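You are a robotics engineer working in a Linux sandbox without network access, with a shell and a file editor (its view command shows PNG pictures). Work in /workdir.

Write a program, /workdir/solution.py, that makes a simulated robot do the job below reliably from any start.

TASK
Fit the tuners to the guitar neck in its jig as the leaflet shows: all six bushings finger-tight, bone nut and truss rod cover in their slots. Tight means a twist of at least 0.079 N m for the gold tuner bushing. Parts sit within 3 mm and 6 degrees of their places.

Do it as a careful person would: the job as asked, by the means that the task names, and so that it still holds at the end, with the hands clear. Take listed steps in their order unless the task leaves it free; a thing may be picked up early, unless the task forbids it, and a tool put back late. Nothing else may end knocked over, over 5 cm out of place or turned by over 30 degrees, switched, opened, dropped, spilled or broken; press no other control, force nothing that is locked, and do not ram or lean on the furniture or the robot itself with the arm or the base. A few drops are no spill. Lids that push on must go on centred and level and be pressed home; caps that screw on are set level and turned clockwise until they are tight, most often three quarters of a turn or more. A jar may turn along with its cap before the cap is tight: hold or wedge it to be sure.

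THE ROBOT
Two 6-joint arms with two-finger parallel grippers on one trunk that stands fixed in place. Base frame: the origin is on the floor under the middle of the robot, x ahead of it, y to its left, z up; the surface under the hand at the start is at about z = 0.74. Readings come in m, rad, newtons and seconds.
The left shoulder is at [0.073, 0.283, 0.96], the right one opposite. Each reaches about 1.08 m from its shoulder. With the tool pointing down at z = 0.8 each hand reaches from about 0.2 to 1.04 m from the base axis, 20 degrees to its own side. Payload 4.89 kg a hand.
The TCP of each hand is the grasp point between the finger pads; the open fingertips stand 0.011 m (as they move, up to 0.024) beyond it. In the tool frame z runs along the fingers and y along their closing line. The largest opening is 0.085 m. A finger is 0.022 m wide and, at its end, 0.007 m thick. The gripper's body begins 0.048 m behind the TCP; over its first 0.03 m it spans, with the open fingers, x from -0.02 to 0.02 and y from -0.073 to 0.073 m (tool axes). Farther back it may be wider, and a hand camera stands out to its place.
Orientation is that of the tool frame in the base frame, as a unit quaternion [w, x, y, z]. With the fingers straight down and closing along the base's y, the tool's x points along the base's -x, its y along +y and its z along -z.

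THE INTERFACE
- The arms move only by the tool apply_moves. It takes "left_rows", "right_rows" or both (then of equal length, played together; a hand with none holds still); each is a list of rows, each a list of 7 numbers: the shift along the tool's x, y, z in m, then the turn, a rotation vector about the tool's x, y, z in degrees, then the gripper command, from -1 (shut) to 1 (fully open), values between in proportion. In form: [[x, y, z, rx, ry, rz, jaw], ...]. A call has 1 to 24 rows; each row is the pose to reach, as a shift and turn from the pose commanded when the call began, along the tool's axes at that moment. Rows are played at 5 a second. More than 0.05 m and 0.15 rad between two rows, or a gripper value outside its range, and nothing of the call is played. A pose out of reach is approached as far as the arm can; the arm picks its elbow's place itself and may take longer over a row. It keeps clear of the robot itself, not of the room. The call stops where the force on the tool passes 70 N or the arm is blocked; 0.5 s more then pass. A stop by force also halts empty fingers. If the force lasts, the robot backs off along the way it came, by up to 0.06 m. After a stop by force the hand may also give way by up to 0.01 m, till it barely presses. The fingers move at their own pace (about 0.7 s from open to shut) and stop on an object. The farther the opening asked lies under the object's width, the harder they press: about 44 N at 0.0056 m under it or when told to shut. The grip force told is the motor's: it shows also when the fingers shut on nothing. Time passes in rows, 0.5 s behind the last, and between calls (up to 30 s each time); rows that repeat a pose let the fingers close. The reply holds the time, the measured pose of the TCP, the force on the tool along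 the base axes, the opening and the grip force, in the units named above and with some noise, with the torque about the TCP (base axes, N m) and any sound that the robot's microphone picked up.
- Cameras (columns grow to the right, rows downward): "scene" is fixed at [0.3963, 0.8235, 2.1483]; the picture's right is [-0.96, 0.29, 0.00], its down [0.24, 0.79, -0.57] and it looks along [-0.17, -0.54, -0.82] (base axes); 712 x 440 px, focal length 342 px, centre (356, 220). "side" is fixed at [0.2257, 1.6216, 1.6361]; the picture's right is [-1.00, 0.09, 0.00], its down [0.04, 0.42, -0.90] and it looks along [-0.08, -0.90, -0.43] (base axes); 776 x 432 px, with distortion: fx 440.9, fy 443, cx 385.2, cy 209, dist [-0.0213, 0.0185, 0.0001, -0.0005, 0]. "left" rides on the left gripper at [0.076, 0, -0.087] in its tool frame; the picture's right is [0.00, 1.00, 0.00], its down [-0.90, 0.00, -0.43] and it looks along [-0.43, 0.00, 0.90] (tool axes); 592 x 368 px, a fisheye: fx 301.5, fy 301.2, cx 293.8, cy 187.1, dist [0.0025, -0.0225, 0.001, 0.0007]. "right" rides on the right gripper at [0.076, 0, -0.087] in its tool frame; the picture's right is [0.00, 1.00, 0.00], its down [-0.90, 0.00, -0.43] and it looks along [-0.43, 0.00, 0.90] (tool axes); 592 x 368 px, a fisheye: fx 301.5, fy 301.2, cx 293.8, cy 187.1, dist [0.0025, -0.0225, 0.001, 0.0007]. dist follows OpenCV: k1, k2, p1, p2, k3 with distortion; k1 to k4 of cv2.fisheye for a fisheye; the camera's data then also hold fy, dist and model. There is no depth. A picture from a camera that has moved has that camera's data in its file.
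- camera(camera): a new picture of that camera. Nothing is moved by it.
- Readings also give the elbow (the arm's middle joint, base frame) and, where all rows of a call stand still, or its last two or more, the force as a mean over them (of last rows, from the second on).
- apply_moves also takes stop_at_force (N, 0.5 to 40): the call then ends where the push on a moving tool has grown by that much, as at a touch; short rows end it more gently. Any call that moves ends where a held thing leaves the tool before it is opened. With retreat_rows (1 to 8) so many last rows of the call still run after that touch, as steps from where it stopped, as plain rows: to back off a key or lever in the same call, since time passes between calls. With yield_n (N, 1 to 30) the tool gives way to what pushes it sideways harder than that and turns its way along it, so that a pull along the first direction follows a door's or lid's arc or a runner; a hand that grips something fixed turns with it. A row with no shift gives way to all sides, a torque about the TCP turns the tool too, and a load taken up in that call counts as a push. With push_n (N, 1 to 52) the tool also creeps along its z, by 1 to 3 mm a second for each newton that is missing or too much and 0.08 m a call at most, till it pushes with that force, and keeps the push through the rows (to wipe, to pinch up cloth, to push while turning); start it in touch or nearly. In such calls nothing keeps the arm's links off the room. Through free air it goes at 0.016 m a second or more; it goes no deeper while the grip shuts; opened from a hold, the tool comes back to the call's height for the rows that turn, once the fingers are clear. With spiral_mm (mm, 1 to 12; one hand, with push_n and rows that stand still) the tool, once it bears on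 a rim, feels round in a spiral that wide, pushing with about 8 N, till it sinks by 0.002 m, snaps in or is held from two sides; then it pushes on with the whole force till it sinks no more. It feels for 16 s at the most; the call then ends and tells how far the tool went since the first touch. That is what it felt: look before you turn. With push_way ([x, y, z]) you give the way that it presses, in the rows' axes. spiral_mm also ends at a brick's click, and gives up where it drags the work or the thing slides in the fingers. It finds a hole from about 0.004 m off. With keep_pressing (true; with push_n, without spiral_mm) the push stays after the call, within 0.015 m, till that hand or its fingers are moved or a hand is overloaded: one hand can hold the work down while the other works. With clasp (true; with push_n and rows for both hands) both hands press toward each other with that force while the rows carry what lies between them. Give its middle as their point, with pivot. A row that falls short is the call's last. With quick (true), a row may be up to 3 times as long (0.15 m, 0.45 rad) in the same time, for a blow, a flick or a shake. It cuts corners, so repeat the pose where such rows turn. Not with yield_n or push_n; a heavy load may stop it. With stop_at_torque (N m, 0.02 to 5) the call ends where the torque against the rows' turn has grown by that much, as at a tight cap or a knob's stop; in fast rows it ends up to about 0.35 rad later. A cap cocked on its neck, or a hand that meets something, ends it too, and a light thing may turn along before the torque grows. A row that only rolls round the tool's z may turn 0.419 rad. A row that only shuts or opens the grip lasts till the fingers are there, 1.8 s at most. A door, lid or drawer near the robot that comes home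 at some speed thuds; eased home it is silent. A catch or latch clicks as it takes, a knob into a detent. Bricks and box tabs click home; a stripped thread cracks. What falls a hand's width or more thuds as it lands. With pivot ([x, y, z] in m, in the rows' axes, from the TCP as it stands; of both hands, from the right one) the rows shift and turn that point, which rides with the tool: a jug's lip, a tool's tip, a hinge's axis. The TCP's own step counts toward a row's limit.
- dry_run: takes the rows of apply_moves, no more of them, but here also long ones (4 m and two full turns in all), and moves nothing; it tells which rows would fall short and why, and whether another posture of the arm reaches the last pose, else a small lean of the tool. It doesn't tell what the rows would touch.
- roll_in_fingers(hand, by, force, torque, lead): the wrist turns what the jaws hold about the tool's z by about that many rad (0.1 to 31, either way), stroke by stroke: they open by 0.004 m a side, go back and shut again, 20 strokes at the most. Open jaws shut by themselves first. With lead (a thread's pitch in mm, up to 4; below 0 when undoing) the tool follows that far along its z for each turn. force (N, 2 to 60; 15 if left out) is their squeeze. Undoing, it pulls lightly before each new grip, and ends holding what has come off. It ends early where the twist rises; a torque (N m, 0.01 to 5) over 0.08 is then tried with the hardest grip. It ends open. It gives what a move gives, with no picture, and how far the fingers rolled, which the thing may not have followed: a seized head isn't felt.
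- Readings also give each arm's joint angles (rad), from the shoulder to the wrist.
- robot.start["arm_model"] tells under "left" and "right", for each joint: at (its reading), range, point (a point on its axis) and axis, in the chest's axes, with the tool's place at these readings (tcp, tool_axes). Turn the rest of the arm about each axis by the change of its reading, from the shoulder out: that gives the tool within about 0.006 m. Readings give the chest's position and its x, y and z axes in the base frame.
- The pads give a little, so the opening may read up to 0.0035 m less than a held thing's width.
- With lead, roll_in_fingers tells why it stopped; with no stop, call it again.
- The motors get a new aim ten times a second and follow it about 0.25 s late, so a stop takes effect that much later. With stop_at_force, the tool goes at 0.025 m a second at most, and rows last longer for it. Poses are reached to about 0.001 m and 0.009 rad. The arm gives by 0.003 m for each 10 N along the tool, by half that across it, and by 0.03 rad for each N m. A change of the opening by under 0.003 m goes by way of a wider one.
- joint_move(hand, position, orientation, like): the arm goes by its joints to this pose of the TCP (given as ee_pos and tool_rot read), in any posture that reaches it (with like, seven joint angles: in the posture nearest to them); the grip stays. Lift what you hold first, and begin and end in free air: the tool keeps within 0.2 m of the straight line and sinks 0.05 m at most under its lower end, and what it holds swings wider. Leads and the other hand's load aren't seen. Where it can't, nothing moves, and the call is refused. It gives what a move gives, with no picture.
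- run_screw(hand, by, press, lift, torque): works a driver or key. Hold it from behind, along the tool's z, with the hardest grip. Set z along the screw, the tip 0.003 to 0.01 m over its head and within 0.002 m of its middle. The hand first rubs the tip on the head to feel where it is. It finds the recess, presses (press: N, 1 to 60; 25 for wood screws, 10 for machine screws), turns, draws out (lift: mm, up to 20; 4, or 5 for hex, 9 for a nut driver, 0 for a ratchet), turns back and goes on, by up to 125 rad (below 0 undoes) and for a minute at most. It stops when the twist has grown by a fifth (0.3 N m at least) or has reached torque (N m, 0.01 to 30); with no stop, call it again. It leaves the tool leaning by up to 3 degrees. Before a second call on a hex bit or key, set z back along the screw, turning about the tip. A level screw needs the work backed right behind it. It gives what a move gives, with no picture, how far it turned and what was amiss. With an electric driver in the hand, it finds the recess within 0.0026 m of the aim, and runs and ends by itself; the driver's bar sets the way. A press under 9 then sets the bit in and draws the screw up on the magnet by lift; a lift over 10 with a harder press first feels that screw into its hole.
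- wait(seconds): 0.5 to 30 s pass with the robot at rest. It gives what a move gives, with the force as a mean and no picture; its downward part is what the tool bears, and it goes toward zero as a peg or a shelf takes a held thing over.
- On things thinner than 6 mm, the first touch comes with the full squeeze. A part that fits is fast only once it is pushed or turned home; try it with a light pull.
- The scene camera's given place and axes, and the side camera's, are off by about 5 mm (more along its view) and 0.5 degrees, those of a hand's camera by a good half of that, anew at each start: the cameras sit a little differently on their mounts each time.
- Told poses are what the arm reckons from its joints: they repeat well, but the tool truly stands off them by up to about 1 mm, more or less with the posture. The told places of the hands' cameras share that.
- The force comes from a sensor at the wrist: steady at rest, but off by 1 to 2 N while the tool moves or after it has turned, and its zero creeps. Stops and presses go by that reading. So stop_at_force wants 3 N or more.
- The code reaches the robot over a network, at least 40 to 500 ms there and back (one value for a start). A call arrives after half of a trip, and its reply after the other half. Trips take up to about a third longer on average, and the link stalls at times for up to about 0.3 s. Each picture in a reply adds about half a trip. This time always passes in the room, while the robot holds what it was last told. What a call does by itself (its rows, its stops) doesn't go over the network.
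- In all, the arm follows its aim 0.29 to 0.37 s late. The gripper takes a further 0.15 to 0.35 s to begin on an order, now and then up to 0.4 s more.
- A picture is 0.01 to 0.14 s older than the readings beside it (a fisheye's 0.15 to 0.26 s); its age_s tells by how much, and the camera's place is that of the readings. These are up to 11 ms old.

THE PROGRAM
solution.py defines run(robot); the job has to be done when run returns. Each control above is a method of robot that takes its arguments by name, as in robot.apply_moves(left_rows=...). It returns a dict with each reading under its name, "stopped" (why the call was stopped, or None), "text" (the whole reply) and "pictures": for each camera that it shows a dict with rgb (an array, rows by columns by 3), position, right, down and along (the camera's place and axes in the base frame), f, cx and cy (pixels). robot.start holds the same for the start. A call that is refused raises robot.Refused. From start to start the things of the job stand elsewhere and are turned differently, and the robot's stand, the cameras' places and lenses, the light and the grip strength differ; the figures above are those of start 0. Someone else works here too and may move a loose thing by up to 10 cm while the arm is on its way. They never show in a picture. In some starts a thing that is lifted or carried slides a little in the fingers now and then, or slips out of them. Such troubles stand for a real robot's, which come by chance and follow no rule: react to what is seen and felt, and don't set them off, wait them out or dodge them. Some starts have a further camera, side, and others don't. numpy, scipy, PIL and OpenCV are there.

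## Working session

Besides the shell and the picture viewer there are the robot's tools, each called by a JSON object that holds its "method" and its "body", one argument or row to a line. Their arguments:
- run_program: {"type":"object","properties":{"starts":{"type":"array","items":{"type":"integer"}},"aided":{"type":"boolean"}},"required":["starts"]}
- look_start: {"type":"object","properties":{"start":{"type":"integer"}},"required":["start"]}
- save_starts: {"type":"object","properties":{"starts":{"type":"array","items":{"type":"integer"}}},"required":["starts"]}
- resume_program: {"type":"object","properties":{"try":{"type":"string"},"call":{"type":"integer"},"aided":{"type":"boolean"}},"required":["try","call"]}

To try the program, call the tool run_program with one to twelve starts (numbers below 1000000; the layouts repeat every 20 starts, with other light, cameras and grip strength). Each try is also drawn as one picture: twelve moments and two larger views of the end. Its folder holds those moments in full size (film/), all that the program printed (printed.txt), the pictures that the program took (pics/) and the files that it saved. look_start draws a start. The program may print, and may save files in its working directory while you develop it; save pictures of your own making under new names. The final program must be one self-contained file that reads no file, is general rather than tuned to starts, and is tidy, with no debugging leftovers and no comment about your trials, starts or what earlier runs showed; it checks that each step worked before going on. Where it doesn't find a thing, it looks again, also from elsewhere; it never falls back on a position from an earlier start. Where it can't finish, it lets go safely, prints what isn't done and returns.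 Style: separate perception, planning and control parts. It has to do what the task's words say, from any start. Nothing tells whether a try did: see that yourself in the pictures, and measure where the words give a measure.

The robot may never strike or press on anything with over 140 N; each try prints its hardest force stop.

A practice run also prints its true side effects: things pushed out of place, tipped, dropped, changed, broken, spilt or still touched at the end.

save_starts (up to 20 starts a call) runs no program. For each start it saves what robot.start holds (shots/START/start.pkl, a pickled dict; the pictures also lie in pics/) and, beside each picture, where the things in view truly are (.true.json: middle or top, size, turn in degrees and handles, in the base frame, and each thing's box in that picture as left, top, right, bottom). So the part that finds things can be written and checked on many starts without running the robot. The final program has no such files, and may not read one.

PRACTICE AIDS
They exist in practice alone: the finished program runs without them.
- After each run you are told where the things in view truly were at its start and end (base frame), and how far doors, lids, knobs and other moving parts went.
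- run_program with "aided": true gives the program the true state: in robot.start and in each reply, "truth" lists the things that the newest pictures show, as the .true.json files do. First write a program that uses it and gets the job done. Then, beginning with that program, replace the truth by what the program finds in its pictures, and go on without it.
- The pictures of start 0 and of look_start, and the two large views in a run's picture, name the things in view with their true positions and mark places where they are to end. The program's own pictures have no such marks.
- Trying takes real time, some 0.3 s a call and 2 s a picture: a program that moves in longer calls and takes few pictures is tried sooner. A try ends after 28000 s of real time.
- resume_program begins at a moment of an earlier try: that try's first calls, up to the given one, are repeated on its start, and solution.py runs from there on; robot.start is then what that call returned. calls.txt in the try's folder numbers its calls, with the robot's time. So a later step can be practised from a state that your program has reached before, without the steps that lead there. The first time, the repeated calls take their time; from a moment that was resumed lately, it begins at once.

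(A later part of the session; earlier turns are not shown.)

```bash
cd /workdir; ls -la src dev; wc -l src/*.py; cat src/a_*.py src/b_*.py
```

```text
dev:
total 100
drwxr-xr-x 2 agent agent 4096 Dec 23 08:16 .
drwxr-xr-x 9 agent agent 4096 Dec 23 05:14 ..
-rw-r--r-- 1 agent agent 3020 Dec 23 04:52 base.py
-rwxr-xr-x 1 agent agent  130 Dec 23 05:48 build.sh
-rw-r--r-- 1 agent agent 2338 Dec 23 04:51 cam.py
-rw-r--r-- 1 agent agent 3579 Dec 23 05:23 d1.py
-rw-r--r-- 1 agent agent 4929 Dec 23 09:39 data.py
-rw-r--r-- 1 agent agent  424 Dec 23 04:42 e1.py
-rw-r--r-- 1 agent agent 2433 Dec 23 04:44 e2.py
-rw-r--r-- 1 agent agent  825 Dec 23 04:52 e3.py
-rw-r--r-- 1 agent agent 2142 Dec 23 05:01 e4.py
-rw-r--r-- 1 agent agent 6942 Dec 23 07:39 rec.py
-rw-r--r-- 1 agent agent  820 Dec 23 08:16 report.py
-rw-r--r-- 1 agent agent  325 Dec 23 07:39 resume.py
-rw-r--r-- 1 agent agent 1588 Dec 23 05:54 state38.py
-rw-r--r-- 1 agent agent 2320 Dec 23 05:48 x1.py
-rw-r--r-- 1 agent agent 1164 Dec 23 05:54 x2.py
-rw-r--r-- 1 agent agent 1348 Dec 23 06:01 x3.py
-rw-r--r-- 1 agent agent  560 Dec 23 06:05 x4.py
-rw-r--r-- 1 agent agent  542 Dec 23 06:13 x5.py
-rw-r--r-- 1 agent agent  816 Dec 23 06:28 x6.py
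-rw-r--r-- 1 agent agent 2110 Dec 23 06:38 x7.py
-rw-r--r-- 1 agent agent 1203 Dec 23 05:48 x_common.py

src:
total 116
drwxr-xr-x 2 agent agent  4096 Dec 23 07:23 .
drwxr-xr-x 9 agent agent  4096 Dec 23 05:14 ..
-rw-r--r-- 1 agent agent  3148 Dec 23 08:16 a_geometry.py
-rw-r--r-- 1 agent agent 11317 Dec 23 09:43 b_shapes.py
-rw-r--r-- 1 agent agent  7723 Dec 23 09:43 c_view.py
-rw-r--r-- 1 agent agent  6926 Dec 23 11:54 d1_fit.py
-rw-r--r-- 1 agent agent  7925 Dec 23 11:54 d2_bench.py
-rw-r--r-- 1 agent agent  7457 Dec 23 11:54 d3_parts.py
-rw-r--r-- 1 agent agent  7367 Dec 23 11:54 d4_model.py
-rw-r--r-- 1 agent agent  4051 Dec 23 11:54 e_arm.py
-rw-r--r-- 1 agent agent 13548 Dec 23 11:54 f_plan.py
-rw-r--r-- 1 agent agent  5451 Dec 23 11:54 g_hand.py
-rw-r--r-- 1 agent agent 19847 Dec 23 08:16 h_job.py
-rw-r--r-- 1 agent agent  2692 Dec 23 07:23 i_run.py
  103 src/a_geometry.py
  201 src/b_shapes.py
  160 src/c_view.py
  134 src/d1_fit.py
  153 src/d2_bench.py
  145 src/d3_parts.py
  141 src/d4_model.py
   79 src/e_arm.py
  252 src/f_plan.py
  119 src/g_hand.py
  405 src/h_job.py
   66 src/i_run.py
 1958 total
"""Fits six tuners, the neck, six bushings, the bone nut and the truss rod cover, in the leaflet's order.

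Parts of this file: geometry, the shapes of the things, perception, planning, control, and the job itself.
Lengths are in metres unless a name or a comment says otherwise.
"""
import functools
import heapq
import itertools

import cv2
import numpy as np
from scipy.optimize import least_squares
from scipy.spatial import ConvexHull
from scipy.spatial.transform import Rotation

# ======================================================================================================================
# Geometry
# ======================================================================================================================

MM = 0.001
X, Y, Z = np.eye(3)
DOWN = np.diag([-1.0, 1.0, -1.0])  # the tool with its fingers down and its camera toward the robot


def unit(v):
    v = np.asarray(v, float)
    return v / (np.linalg.norm(v, axis=-1, keepdims=True) + 1e-12)


def spin(vector):
    """The rotation matrix of a rotation vector."""
    return cv2.Rodrigues(np.asarray(vector, float))[0]


def turn(axis, degrees):
    return spin(unit(axis) * np.radians(degrees))


def spin_of(matrix):
    return Rotation.from_matrix(matrix).as_rotvec()


def angle_between(a, b):
    return float(np.degrees(np.arctan2(np.linalg.norm(np.cross(a, b)), np.dot(a, b))))


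def swing(a, b):
    """The smallest rotation that takes direction a to direction b."""
    axis = np.cross(a, b)
    return turn(axis if np.linalg.norm(axis) > 1e-9 else X, angle_between(a, b))


def mm(*values):
    return np.array(values, float) * MM


class Pose:
    """A place and an orientation. a @ b chains poses; a(points) takes points out of the frame a."""

    def __init__(self, p=(0, 0, 0), R=np.eye(3)):
        self.p, self.R = np.array(p, float), np.array(R, float)

    def __matmul__(self, other):
        return Pose(self(other.p), self.R @ other.R)

    def __call__(self, points):
        return np.asarray(points, float) @ self.R.T + self.p

    def local(self, points):
        return (np.asarray(points, float) - self.p) @ self.R

    def inverse(self):
        return Pose(-self.p @ self.R, self.R.T)

    def shifted(self, vector):
        return Pose(self.p + vector, self.R)

    def backed(self, distance):
        return self.shifted(-distance * self.R[:, 2])

    def turned(self, matrix, about=None):
        about = self.p if about is None else about
        return Pose(about + matrix @ (self.p - about), matrix @ self.R)

    def halfway(self, other):
        return Pose((self.p + other.p) / 2, self.R @ spin(spin_of(self.R.T @ other.R) / 2))

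    def gap(self, other):
        """How far another pose is, in metres and in degrees."""
        return np.linalg.norm(other.p - self.p), np.degrees(np.linalg.norm(spin_of(self.R.T @ other.R)))

    @property
    def yaw(self):
        level = swing(self.R[:, 2], Z) @ self.R
        return float(np.degrees(np.arctan2(level[1, 0], level[0, 0])))

    @property
    def tilt(self):
        return angle_between(self.R[:, 2], Z)


def upright(p, yaw=0.0):
    return Pose(p, turn(Z, yaw))


# ======================================================================================================================
# The shapes of the things (their measures in mm)
# ======================================================================================================================

TABLE = 0.74
WIDEST = 0.085


def oval(width, length=None, centre=(0, 0), count=24, fullness=2.0):
    angles = np.arange(count) * 2 * np.pi / count
    ring = np.column_stack([np.cos(angles), np.sin(angles)])
    ring /= np.linalg.norm(ring, ord=fullness, axis=1, keepdims=True)
    return ring * (width / 2, (length or width) / 2) + centre


def oblong(width, length, radius=0.0, centre=(0, 0)):
    corners = []
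    for quarter, signs in enumerate([(1, 1), (-1, 1), (-1, -1), (1, -1)]):
        for angle in np.radians(90 * quarter + np.linspace(0, 90, 5 if radius else 1)):
            corners.append(np.multiply(signs, [width / 2 - radius, length / 2 - radius])
                           + radius * np.array([np.cos(angle), np.sin(angle)]))
    return np.array(corners) + centre


def at_height(outline, height):
    return np.column_stack([outline, np.full(len(outline), height)])


def prism(outline, low, high):
    return np.vstack([at_height(outline, low), at_height(outline, high)])


def box(xs, ys, zs):
    return np.array(list(itertools.product(xs, ys, zs)), float)


class Solid:
    """A convex body, given by its corners."""

    def __init__(self, corners):
        self.hull = ConvexHull(np.asarray(corners) * MM)
        self.corners = self.hull.points[self.hull.vertices]
        self.planes = np.unique(self.hull.equations.round(7), axis=0)

    def crossed(self, points, rays):
        """Which of the rays from these points pass through the body."""
        height = points @ self.planes[:, :3].T + self.planes[:, 3] + 0.1 * MM
        slope = rays @ self.planes[:, :3].T
        reach = -height / np.where(np.abs(slope) < 1e-9, 1e-9, slope)
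        enter = np.where(slope < -1e-9, reach, 0).max(1)
        return np.where(slope > -1e-9, reach, np.inf).min(1) > enter

    def edges(self):
        """The ends of each edge and the normals of the two faces that meet in it."""
        hull = self.hull
        for face, neighbours in enumerate(hull.neighbors):
            for corner, other in enumerate(neighbours):
                first, second = hull.equations[[face, other], :3]
                if other > face and first @ second < 0.9999:
                    yield *hull.points[np.delete(hull.simplices[face], corner)], first, second

    def skin(self, spacing):
        """Points spread over the surface, with the corners among them."""
        points = [self.corners]
        for triangle in self.hull.points[self.hull.simplices]:
            count = int(np.linalg.norm(triangle - np.roll(triangle, 1, 0), axis=1).max() / spacing) + 1
            a, b = np.nonzero(np.add.outer(np.arange(count + 1), np.arange(count + 1)) <= count)
            points.append(np.column_stack([a, b, count - a - b]) / count @ triangle)
        points = np.vstack(points)
        return np.vstack([self.corners, points[np.unique(np.round(points / spacing), axis=0, return_index=True)[1]]])


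class Shape:
    """Convex bodies and lines drawn on them, with points spread along the edges that a camera may see."""

    def __init__(self, name, bodies, lines=(), spacing=1.5):
        self.name, self.solids = name, [Solid(corners) for corners in bodies]
        self.corners = np.vstack([solid.corners for solid in self.solids])
        self.middle = (self.corners.min(0) + self.corners.max(0)) / 2
        self.radius = np.linalg.norm(self.corners - self.middle, axis=1).max()
        edges = [(*edge, index) for index, solid in enumerate(self.solids) for edge in solid.edges()]
        for line, facing in lines:
            edges += [(a * MM, b * MM, facing, facing, -1) for a, b in zip(line, np.roll(line, -1, 0))]
        rows = []
        for a, b, first, second, index in edges:
            count = max(1, round(np.linalg.norm(b - a) / (spacing * MM)))
            rows += [(a + (b - a) * (k + 0.5) / count, (b - a) / count, first, second, index) for k in range(count)]
        self.points, self.steps, self.first, self.second, self.owner = (np.array(column) for column in zip(*rows))
        self.sharp = (np.sum(self.first * self.second, 1) < 0.72) | (self.owner < 0)
        skins = [solid.skin(max(self.radius / 16, 2 * MM)) for solid in self.solids]
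        self.skin, self.skin_owner = np.vstack(skins), np.repeat(range(len(skins)), [len(skin) for skin in skins])

    def bodies(self, pose):
        return [pose(solid.corners) for solid in self.solids]

    def visible(self, eye):
        """The indices of the edge points seen from a place in the shape's frame, and which of them are outline."""
        rays = eye - self.points
        first, second = np.sum(self.first * rays, 1) > 0, np.sum(self.second * rays, 1) > 0
        chosen = np.flatnonzero((first != second) | (first & self.sharp))
        for index, solid in enumerate(self.solids):
            hidden = solid.crossed(self.points[chosen], unit(rays[chosen])) & (self.owner[chosen] != index)
            chosen = chosen[~hidden]
        return chosen, (first != second)[chosen]


# A tuner stands on its body, with its post up along z and its button toward -y.
TUNER = Shape("tuner", [
    np.vstack([prism(oblong(20, 22, 3.5), 0, 2), at_height(oblong(19.3, 21.3, 3.3), 12)]),
    prism(oval(9), 12, 19),
    np.vstack([prism(oval(6), 19, 38.5), at_height(oval(4), 40)]),
    prism(oval(4, count=12, centre=(0, 8)), 10.5, 22) @ np.array([[1, 0, 0], [0, 0, 1], [0, -1, 0]]),
    np.vstack([prism(oval(20.6, 16.2, (0, -29.5), fullness=2.25), 7, 9),
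               prism(oval(18.4, 14, (0, -29.5), fullness=2.25), 5, 11)])])

# A bushing stands on its sleeve, with its hexagon up and two of the flats across y.
BUSHING = Shape("bushing", [prism(oval(9), 0, 3), prism(oval(15), 3, 4.2), prism(oval(13.6, count=6), 4.2, 11)],
                [(at_height(oval(7), 11), Z), (at_height(oval(7), 0), -Z)], spacing=1.0)

# The nut is long along y, with sloping shoulders. Across its top run the strings' slots, with lands between them.
NUT = Shape("nut", [np.vstack([prism(oblong(6, 43), 0, 6), at_height(oblong(4.2, 43), 8.6)])])
LANDS_AND_SLOTS = box((-1, 0, 1), np.arange(-21, 22, 3.5).clip(-20, 20), (8.6,)).reshape(3, -1, 3) * MM

# The cover stands on its tab and is long along x.
COVER = Shape("cover", [prism(oblong(17, 7), 0, 6),
                        np.vstack([prism(oval(38, 24, count=36, fullness=2.2), 6, 8.5),
                                   prism(oval(35, 21, count=36, fullness=2.2), 6, 10)])])

# The jig's frame lies amid the pockets on top of the blue block, the neck's amid the holes on top of the headstock.
# In both, x runs away from the heel. The board under the neck has the frame that the neck has on it.
HOLES = np.array([(along, across, 0) for along in (-38, 0, 38) for across in (-21, 21)]) * MM
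BLOCK = Shape("block", [prism(oblong(124, 76), -21, 0)],
              [(at_height(oblong(21.3, 23.3, 3, hole[:2] / MM), 0), Z) for hole in HOLES], spacing=2.5)
PLANK = Shape("plank", [box((-591, 79), (-62, 62), (-33, -21))], spacing=4)
JIG = Shape("jig", [PLANK.corners / MM, BLOCK.corners / MM, box((-591, -485), (-50, 50), (-21, 23))], spacing=50)
BOARD = Shape("board", [box((-591, 79), (-45, 45), (-38, -26)), box((-40, 0), (-36, 36), (-26, -14)),
                        box((-571, -440), (-36, 36), (-26, -14))], spacing=50)


# Pale or golden marks: the jig's label; the neck's logo, its row of inlays, and the rings round its holes.
LABEL = box((-300, -135), (24, 59), (-21,)) * MM
NECK_MARKS = [box((53, 62), (-24, 24), (0,)) * MM, box((-571, -180), (-3, 3), (10.5,)) * MM,
              *(at_height(oval(12), 0) * MM + hole for hole in HOLES)]

# The headstock's face has a pale binding round it and a pale rim round the cover's slot.
BINDING = np.array([(-90, 21.6), (-80, 25.2), (-70, 30.1), (-62, 34.7), (-52, 36.6), (0, 35), (50, 35.9), (59, 34.4),
                    (64, 29.6), (67.5, 20), (69.9, 5)])
FACE = Shape("face", [prism(oblong(21.1, 11, centre=(-69, 0)), -0.1, 0)],
             [(at_height(oblong(18.5, 8.3, centre=(-69, 0)), 0), Z),
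              *((at_height(np.vstack([half, half[::-1] * (1, -1)]), 0), Z)
                for half in (BINDING, BINDING * (1.007, 1) + (0.6, 1.2)))])
FRETBOARD = Shape("fretboard", [np.vstack([box((-103.4,), (-22, 22), (5.3, 10.5)), box((-571,), (-29, 29), (5.3, 10.5))])],
                  [(at_height(oblong(1.8, 42, centre=(648 * 2 ** (-fret / 12) - 751.4, 0)), 11), Z) for fret in range(1, 13)],
                  spacing=3)
NECK = Shape("neck", [np.vstack([box((-60, 71), (-37.5, 37.5), (-14, 0)), box((-90,), (-22, 22), (-14, 0))]),
                      box((-96.6, -91), (-22, 22), (-14, 9)), box((-104, -96), (-22, 22), (-14, 5.3)),
                      np.vstack([FRETBOARD.corners, FRETBOARD.corners - mm(0, 0, 19)]) / MM], spacing=50)

# The tray's frame is the middle of its red top. It bears six pegs, two rails and the nut's stand.
TRAY_TOP = Shape("tray", [prism(oblong(320, 146), -10, 0)], [(at_height(oblong(312, 138), 0), Z)], spacing=4)
WORK_PLACE = mm(60, -80, 0)
TRAY = Shape("tray", [prism(oblong(320, 146), -10, 0), prism(oblong(8, 26, centre=(-136, 36)), 0, 4),
                      *(prism(oblong(5, 28, centre=(x, -37)), 0, 7) for x in (-143.5, -128.5)),
                      *(prism(oval(5, centre=(x, y), count=8), 0, 8) for x in (-92, -46) for y in (-46, 0, 46))], spacing=50)


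def fingertip(opening):
    """How far the fingertips stand beyond the TCP."""
    return (24.4 - 13.8 * ((opening / MM - 8) / 77) ** 2) * MM


def hand_bodies(opening):
    """The hand as convex bodies in the tool's frame, in mm: its fingers, its palm, and what lies behind them."""
    inner, tip = opening / MM / 2, fingertip(opening) / MM
    fingers, palm = [], [box((-20, 20), (-45, 45), (-80, -52))]
    for side in ((1, -1, 1), (1, 1, 1)):
        fingers += [box((-11, 11), (inner, inner + 7), (tip - 38, tip)) * side,
                    box((-11, 11), (inner + 7, inner + 14), (tip - 46, tip - 6)) * side]
        palm.append(np.vstack([box((-18, 18), (inner + 6, inner + 33), (tip - 44,)),
                               box((-20, 20), (12, 64 + inner / 4), (-52, -75))]) * side)
    return fingers, palm, [prism(oval(80, count=12), -200, -95), box((-56, -20), (-15, 15), (-120, -83)),
                           box((20, 98), (-18, 18), (-115, -83))]


@functools.cache
def hand_skin(millimetres):
    """Points on the hand's surface at an opening."""
    return np.vstack([Solid(body).skin(spacing) for bodies, spacing in zip(hand_bodies(millimetres * MM), mm(3, 7, 9))
                      for body in bodies])


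# Where the parts go, in the jig's frame. A bushing's seat is where it comes to rest on its post before it is turned.
HEADSTOCK = Pose(mm(0, 0, 22))
SEATS = {TUNER: [upright(hole - mm(0, 0, 4), 180 * (hole[1] > 0)) for hole in HOLES],
         BUSHING: [HEADSTOCK.shifted(hole + mm(0, 0, 3)) for hole in HOLES],
         NUT: [HEADSTOCK @ upright(mm(-100, 0, 5.3), 180)],
         COVER: [HEADSTOCK @ Pose(mm(-69, 0, -6))]}
THREAD, PITCH = 6 * MM, 1 * MM
TORQUE = 0.16  # N m, twice what counts as tight
```

```bash
cd /workdir; cat src/c_*.py src/d1*.py
```

```text
# ======================================================================================================================
# Perception
# ======================================================================================================================

class Camera:
    """Where a hand's camera sits on its tool."""

    def __init__(self, picture, tool):
        axes = Rotation.from_matrix(np.column_stack([picture[key] for key in ("right", "down", "along")]))
        self.mount = tool.inverse() @ Pose(picture["position"], axes.as_matrix())


class View:
    """One picture of a hand's camera, with the pose of the tool when it was taken."""

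    def __init__(self, picture, tool, opening, camera):
        self.rgb, self.tool, self.opening, self.camera = picture["rgb"], tool, opening, camera
        self.focal = np.array([picture["f"], picture["fy"]])
        self.centre = np.array([picture["cx"], picture["cy"]])
        self.dist = np.array(picture["dist"])

    @property
    def pose(self):
        return self.tool @ self.camera.mount

    def bend(self, angle):
        k, square = self.dist, angle * angle
        return 1 + square * (k[0] + square * (k[1] + square * (k[2] + square * k[3])))

    def project(self, points):
        q = self.pose.local(points)
        radius = np.hypot(q[..., 0], q[..., 1]) + 1e-12
        angle = np.minimum(np.arctan2(radius, q[..., 2]), 1.5)
        return q[..., :2] * (angle * self.bend(angle) / radius)[..., None] * self.focal + self.centre

    def rays(self, pixels):
        flat = (np.asarray(pixels, float) - self.centre) / self.focal
        radius = np.linalg.norm(flat, axis=-1) + 1e-12
        angle = radius
        for _ in range(6):
            angle = radius / self.bend(angle)
        side = flat * (np.sin(angle) / radius)[..., None]
        return np.concatenate([side, np.cos(angle)[..., None]], -1) @ self.pose.R.T

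    def hit(self, pixels, height):
        """Where the rays of pixels meet a level plane."""
        rays, eye = self.rays(pixels), self.pose.p
        return eye + rays * ((height - eye[2]) / np.minimum(rays[..., 2], -1e-3))[..., None]

    def paint(self, bodies):
        """The pixels that convex bodies cover."""
        mask = np.zeros(self.rgb.shape[:2], np.uint8)
        for corners in bodies:
            cv2.fillConvexPoly(mask, cv2.convexHull(np.round(self.project(corners) * 8).astype(np.int32)), 1, shift=3)
        return mask

    def free(self):
        """1 for the pixels that show the room, 0 for the hand's own fingers and the picture's border."""
        mask = self.paint(self.tool(body * MM) for bodies in hand_bodies(self.opening)[:2] for body in bodies)
        rows, columns = np.indices(mask.shape)
        mask[np.hypot(columns - self.centre[0], rows - self.centre[1]) > 1.0 * self.focal[0]] = 1
        mask[:2], mask[-2:] = 1, 1
        return 1 - mask

    def slopes(self):
        """The picture's relative change along its columns and its rows, for each of three mixes of colours."""
        smooth = cv2.GaussianBlur(self.rgb.astype(np.float32), (0, 0), 0.8)
        level = cv2.GaussianBlur(smooth, (0, 0), 3.0) + 14
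        mixes = np.array([[0.33, 0.34, 0.33], [1.1, -1.1, 0], [0.4, 0.4, -0.8]], np.float32).T
        return [(cv2.Sobel(smooth, -1, *way, scale=1 / 8) / level) @ mixes for way in ((1, 0), (0, 1))]

    def gold(self):
        """From 0 to 1: how much each pixel looks like brass, in shade or in glare."""
        (red, blue), green = tints(self.rgb), self.rgb[..., 1].copy()
        yellow = (np.clip((-blue - 0.5) / 0.35, 0, 1) * (red < 0.75)).astype(np.float32)
        glint = cv2.morphologyEx(yellow, cv2.MORPH_CLOSE, disc(4)) * (green > 1.15 * cv2.medianBlur(green, 61))
        return np.max([yellow, glint, np.clip((green - 215.0) / 25, 0, 1)], axis=0).astype(np.float32)

    def contrast(self, pixels, normals):
        """How sharply the picture changes at pixels across the given normals, less its change along the edge."""
        columns, rows = (sample(slope, pixels) for slope in self.slopes)
        across = np.linalg.norm(columns * normals[..., :1] + rows * normals[..., 1:], axis=-1)
        along = np.linalg.norm(columns * normals[..., 1:] - rows * normals[..., :1], axis=-1)
        return np.maximum(across - along, 0)


def disc(radius):
    return (np.hypot(*np.ogrid[-radius:radius + 1, -radius:radius + 1]) <= radius + 0.3).astype(np.uint8)


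def sample(image, pixels, method=cv2.INTER_LINEAR):
    """An image's values at pixels that lie between its own."""
    grid = np.asarray(pixels, np.float32)
    values = cv2.remap(image, grid if grid.ndim == 3 else grid.reshape(-1, 1, 2), None, method)
    return values.reshape(*grid.shape[:-1], *image.shape[2:])


class Flat:
    """A view redrawn as a map of a plane, or of a relief: its columns run along the frame's x, its rows along its y."""

    def __init__(self, view, frame, size, pitch, relief=None):
        self.frame, self.pitch = frame, pitch
        self.half = np.round(np.array(size) / pitch / 2).astype(int)
        rows, columns = np.indices(2 * self.half[::-1] + 1)
        self.points = self.point(np.dstack([columns, rows]))
        if relief:
            self.points[..., 2] += relief.height(self.points)
        self.pixels = view.project(self.points)
        self.free = sample(view.free, self.pixels, cv2.INTER_NEAREST) > 0
        self.rays = unit(view.pose.p - self.points)
        self.rgb = sample(view.rgb, self.pixels, cv2.INTER_CUBIC).astype(np.float32)

    @property
    def light(self):
        return np.log(np.maximum(self.rgb[..., 1:].sum(2), 0) + 20)

    def point(self, cells):
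        flat = (np.asarray(cells) - self.half) * self.pitch
        return self.frame(np.concatenate([flat, np.zeros_like(flat[..., :1])], -1))

    def cell(self, points):
        return self.frame.local(points)[..., :2] / self.pitch + self.half


def tints(rgb):
    """How red and how blue colours are beside their green, as logarithms."""
    red, green, blue = np.moveaxis(np.log(np.maximum(rgb, 0) + 4.0), -1, 0)
    return red - green, blue - green


class Relief:
    """The heights of convex bodies over the bench, on a grid round a place."""

    def __init__(self, bodies, centre, half=0.3, pitch=MM):
        self.corner, self.pitch, self.margins = np.asarray(centre)[:2] - half, pitch, {}
        self.grid = np.full((int(2 * half / pitch),) * 2, TABLE, np.float32)
        for corners in sorted(bodies, key=lambda corners: corners[:, 2].max()):
            outline = cv2.convexHull(np.round((corners[:, :2] - self.corner) / pitch * 8).astype(np.int32))
            cv2.fillConvexPoly(self.grid, outline, float(corners[:, 2].max()), shift=3)

    def height(self, points, margin=0):
        """The heights under points, with the bodies widened (or narrowed) by so many cells."""
        if margin not in self.margins:
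            self.margins[margin] = (cv2.dilate if margin > 0 else cv2.erode)(self.grid, disc(abs(margin)))
        cells = np.clip((points[..., :2] - self.corner) / self.pitch + 0.5, 0, len(self.grid) - 1).astype(int)
        return self.margins[margin][cells[..., 1], cells[..., 0]]

    def hides(self, points, rays):
        """Which points lie behind a body for an eye that is along the rays from them."""
        steps = (points + rays * length for length in mm(4, 10, 18, 28, 40, 55))
        return np.any([step[..., 2] < self.height(step) for step in steps], axis=0)

    def gap(self, points, margin=0):
        """How far points stand above the bodies at the least."""
        return float((points[:, 2] - self.height(points, margin)).min())


# ---- Fitting a shape to the edges in pictures

def trace(view, shape, pose):
    """The edge points of a shape that a view shows: their places, pixels, normals, and lengths in pixels."""
    chosen, outline = shape.visible(pose.local(view.pose.p))
    points, steps = pose(shape.points[chosen]), shape.steps[chosen] @ pose.R.T
    pixels, ahead = view.project(np.stack([points, points + steps]))
    lengths = np.linalg.norm(ahead - pixels, axis=1) * np.where(outline, 1.0, 0.7)
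    normals = unit((ahead - pixels) @ [[0, 1], [-1, 0]])
    shown = sample(view.free, pixels, cv2.INTER_NEAREST) > 0
    return points[shown], pixels[shown], normals[shown], lengths[shown]


def belief(contrast):
    """From 0 to 1: how sure an edge of that contrast is."""
    return contrast ** 2 / (contrast ** 2 + 0.03 ** 2)


def agreement(view, shape, pose):
    """The mean belief in a shape's edges in a view, and their whole length in pixels."""
    _, pixels, normals, lengths = trace(view, shape, pose)
    if len(pixels) < 8:
        return 0.0, 0.0
    offsets = np.linspace(-2, 2, 17)
    contrast = view.contrast(pixels + offsets[:, None, None] * normals, normals[None])
    beliefs = belief(contrast.max(0)) * np.exp(-(offsets[contrast.argmax(0)] / 0.9) ** 2 / 2)
    return float(np.average(beliefs, weights=lengths)), float(lengths.sum())


def mean_agreement(views, shape, pose):
    means, lengths = np.array([agreement(view, shape, pose) for view in views]).T
    return means @ lengths / lengths.sum() if lengths.sum() > 30 else 0.0


def evidence(views, shape, pose):
    """Grows with each edge of the shape that the views show, and falls with each that they do not."""
    score = sum((mean - 0.3) * length for mean, length in (agreement(view, shape, pose) for view in views))
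    if shape is BUSHING:
        score += sum(np.sum(2 * brass(view, pose) - 1) for view in views) / 4
    if shape is NUT:
        score += sum(250 * np.clip(depth, 0, 0.3) - 25 for depth in slot_depths(views, pose))
    return score


def slot_depths(views, pose):
    """How much darker than their lands a nut's slots look, in each view that would show them."""
    for view in views:
        pixels = view.project(pose(LANDS_AND_SLOTS))
        shown = sample(view.free, pixels, cv2.INTER_NEAREST).all(0)
        whole = shown[:-1:2] & shown[2::2]
        if unit(pose.local(view.pose.p))[2] > 0.35 and whole.sum() >= 3:
            light = np.log(sample(view.rgb, pixels)[..., 1].mean(0) + 10)
            yield np.median(((light[:-1:2] + light[2::2]) / 2 - light[1::2])[whole])


def brass(view, pose):
    """How golden the pixels are that a bushing at this pose would cover, its bore left out."""
    eye = pose.local(view.pose.p)
    mask = view.paint(BUSHING.bodies(pose)) & view.free
    if not 0 < eye[2] < 11 * MM:
        mask &= 1 - view.paint([pose(at_height(oval(7), 11 * (eye[2] > 0)) * MM)])
    return view.gold[mask > 0]


def refine(views, shape, pose, reaches=(3, 2, 1.5, 1.5), give=(5, 5, 5, 15, 15, 15), axes=np.eye(3), about=None):
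    """Draws a pose onto the edges near it. give: its leeway along and about the given axes, in mm and degrees."""
    scale = np.concatenate([np.array(give[:3]) * MM, np.radians(give[3:])])
    about = shape.middle if about is None else about
    moved = np.zeros(6)
    for reach in reaches:
        offsets = np.linspace(-reach, reach, 13)
        slopes, misses, weights = [], [], []
        for view in views:
            points, pixels, normals, lengths = trace(view, shape, pose)
            if len(points) < 8:
                continue
            contrast = view.contrast(pixels + offsets[:, None, None] * normals, normals[None])
            pull = (contrast * np.exp(-(offsets / reach) ** 2 / 2)[:, None]) ** 4 + 1e-16
            nudged = view.project(points + 0.1 * MM * axes.T[:, None])
            shifts = np.sum((nudged - pixels) * normals, -1).T / (0.1 * MM)
            slopes.append(np.hstack([shifts, np.cross((points - pose(about)) @ axes, shifts)]) * scale)
            misses.append(offsets @ pull / pull.sum(0))
            weights.append(lengths * belief(contrast.max(0)) / 3)
        if not slopes:
            break
        slopes, misses, weights = np.vstack(slopes), np.concatenate(misses), np.concatenate(weights)
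        step, trust = np.zeros(6), weights
        for _ in range(3):
            step = np.linalg.solve(slopes.T * trust @ slopes + np.eye(6), slopes.T * trust @ misses - moved)
            trust = weights / (1 + ((misses - slopes @ step) / (0.4 * reach)) ** 2)
        moved += step
        pose = pose.turned(spin(axes @ (step * scale)[3:]), pose(about)).shifted(axes @ (step * scale)[:3])
    return pose


def search(view, shape, turns, place, radius, keep=6):
    """Slides the shape, in each of the given turns, over the picture round a place; returns its best poses."""
    centre, eye = view.project(place), view.pose.p
    scale = view.focal[0] / np.linalg.norm(place - eye)
    stride = 2 if shape.radius * scale > 25 else 1
    span = int(radius * scale / stride) + 1
    half = span * stride + int(shape.radius * scale * 1.5) + 4
    patch = np.dstack(np.indices((2 * half + 1,) * 2)[::-1]) - half + centre
    angles = np.arange(8) * np.pi / 8
    maps = np.array([cv2.GaussianBlur(belief(view.contrast(patch, np.array([np.cos(a), np.sin(a)], np.float32))),
                                      (0, 0), 0.7 * stride) for a in angles])
    maps = np.where(sample(view.free, patch, cv2.INTER_NEAREST), maps - 0.2, 0).astype(np.float32)
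    windows = np.lib.stride_tricks.sliding_window_view(maps, (2 * span * stride + 1,) * 2, axis=(1, 2))
    found = []
    for matrix in turns:
        pose = Pose(place - matrix @ shape.middle, matrix)
        _, pixels, normals, lengths = trace(view, shape, pose)
        if len(pixels) < 8:
            continue
        picks = np.searchsorted(np.cumsum(lengths), (np.arange(70) + 0.5) / 70 * lengths.sum())
        columns, rows = np.clip(np.round(pixels[picks] - centre).astype(int) + half - span * stride,
                                0, windows.shape[1] - 1).T
        bins = np.round(np.arctan2(normals[picks, 1], normals[picks, 0]) / np.pi * 8).astype(int) % 8
        scores = windows[bins, rows, columns, ::stride, ::stride].mean(0) * lengths.sum()
        row, column = np.unravel_index(scores.argmax(), scores.shape)
        spot = view.hit(centre + (np.array([column, row]) - span) * stride, place[2])
        found.append((scores.max(), pose.shifted(spot - place)))
    best = []
    for _, pose in sorted(found, key=lambda entry: -entry[0]):
        if len(best) < keep and not any(alike(shape, pose, other, 3 * MM, 17) for other in best):
            best.append(pose)
    return best


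def alike(shape, first, second, distance, degrees):
    return (np.linalg.norm(first(shape.middle) - second(shape.middle)) < distance
            and first.gap(second)[1] < degrees)
```

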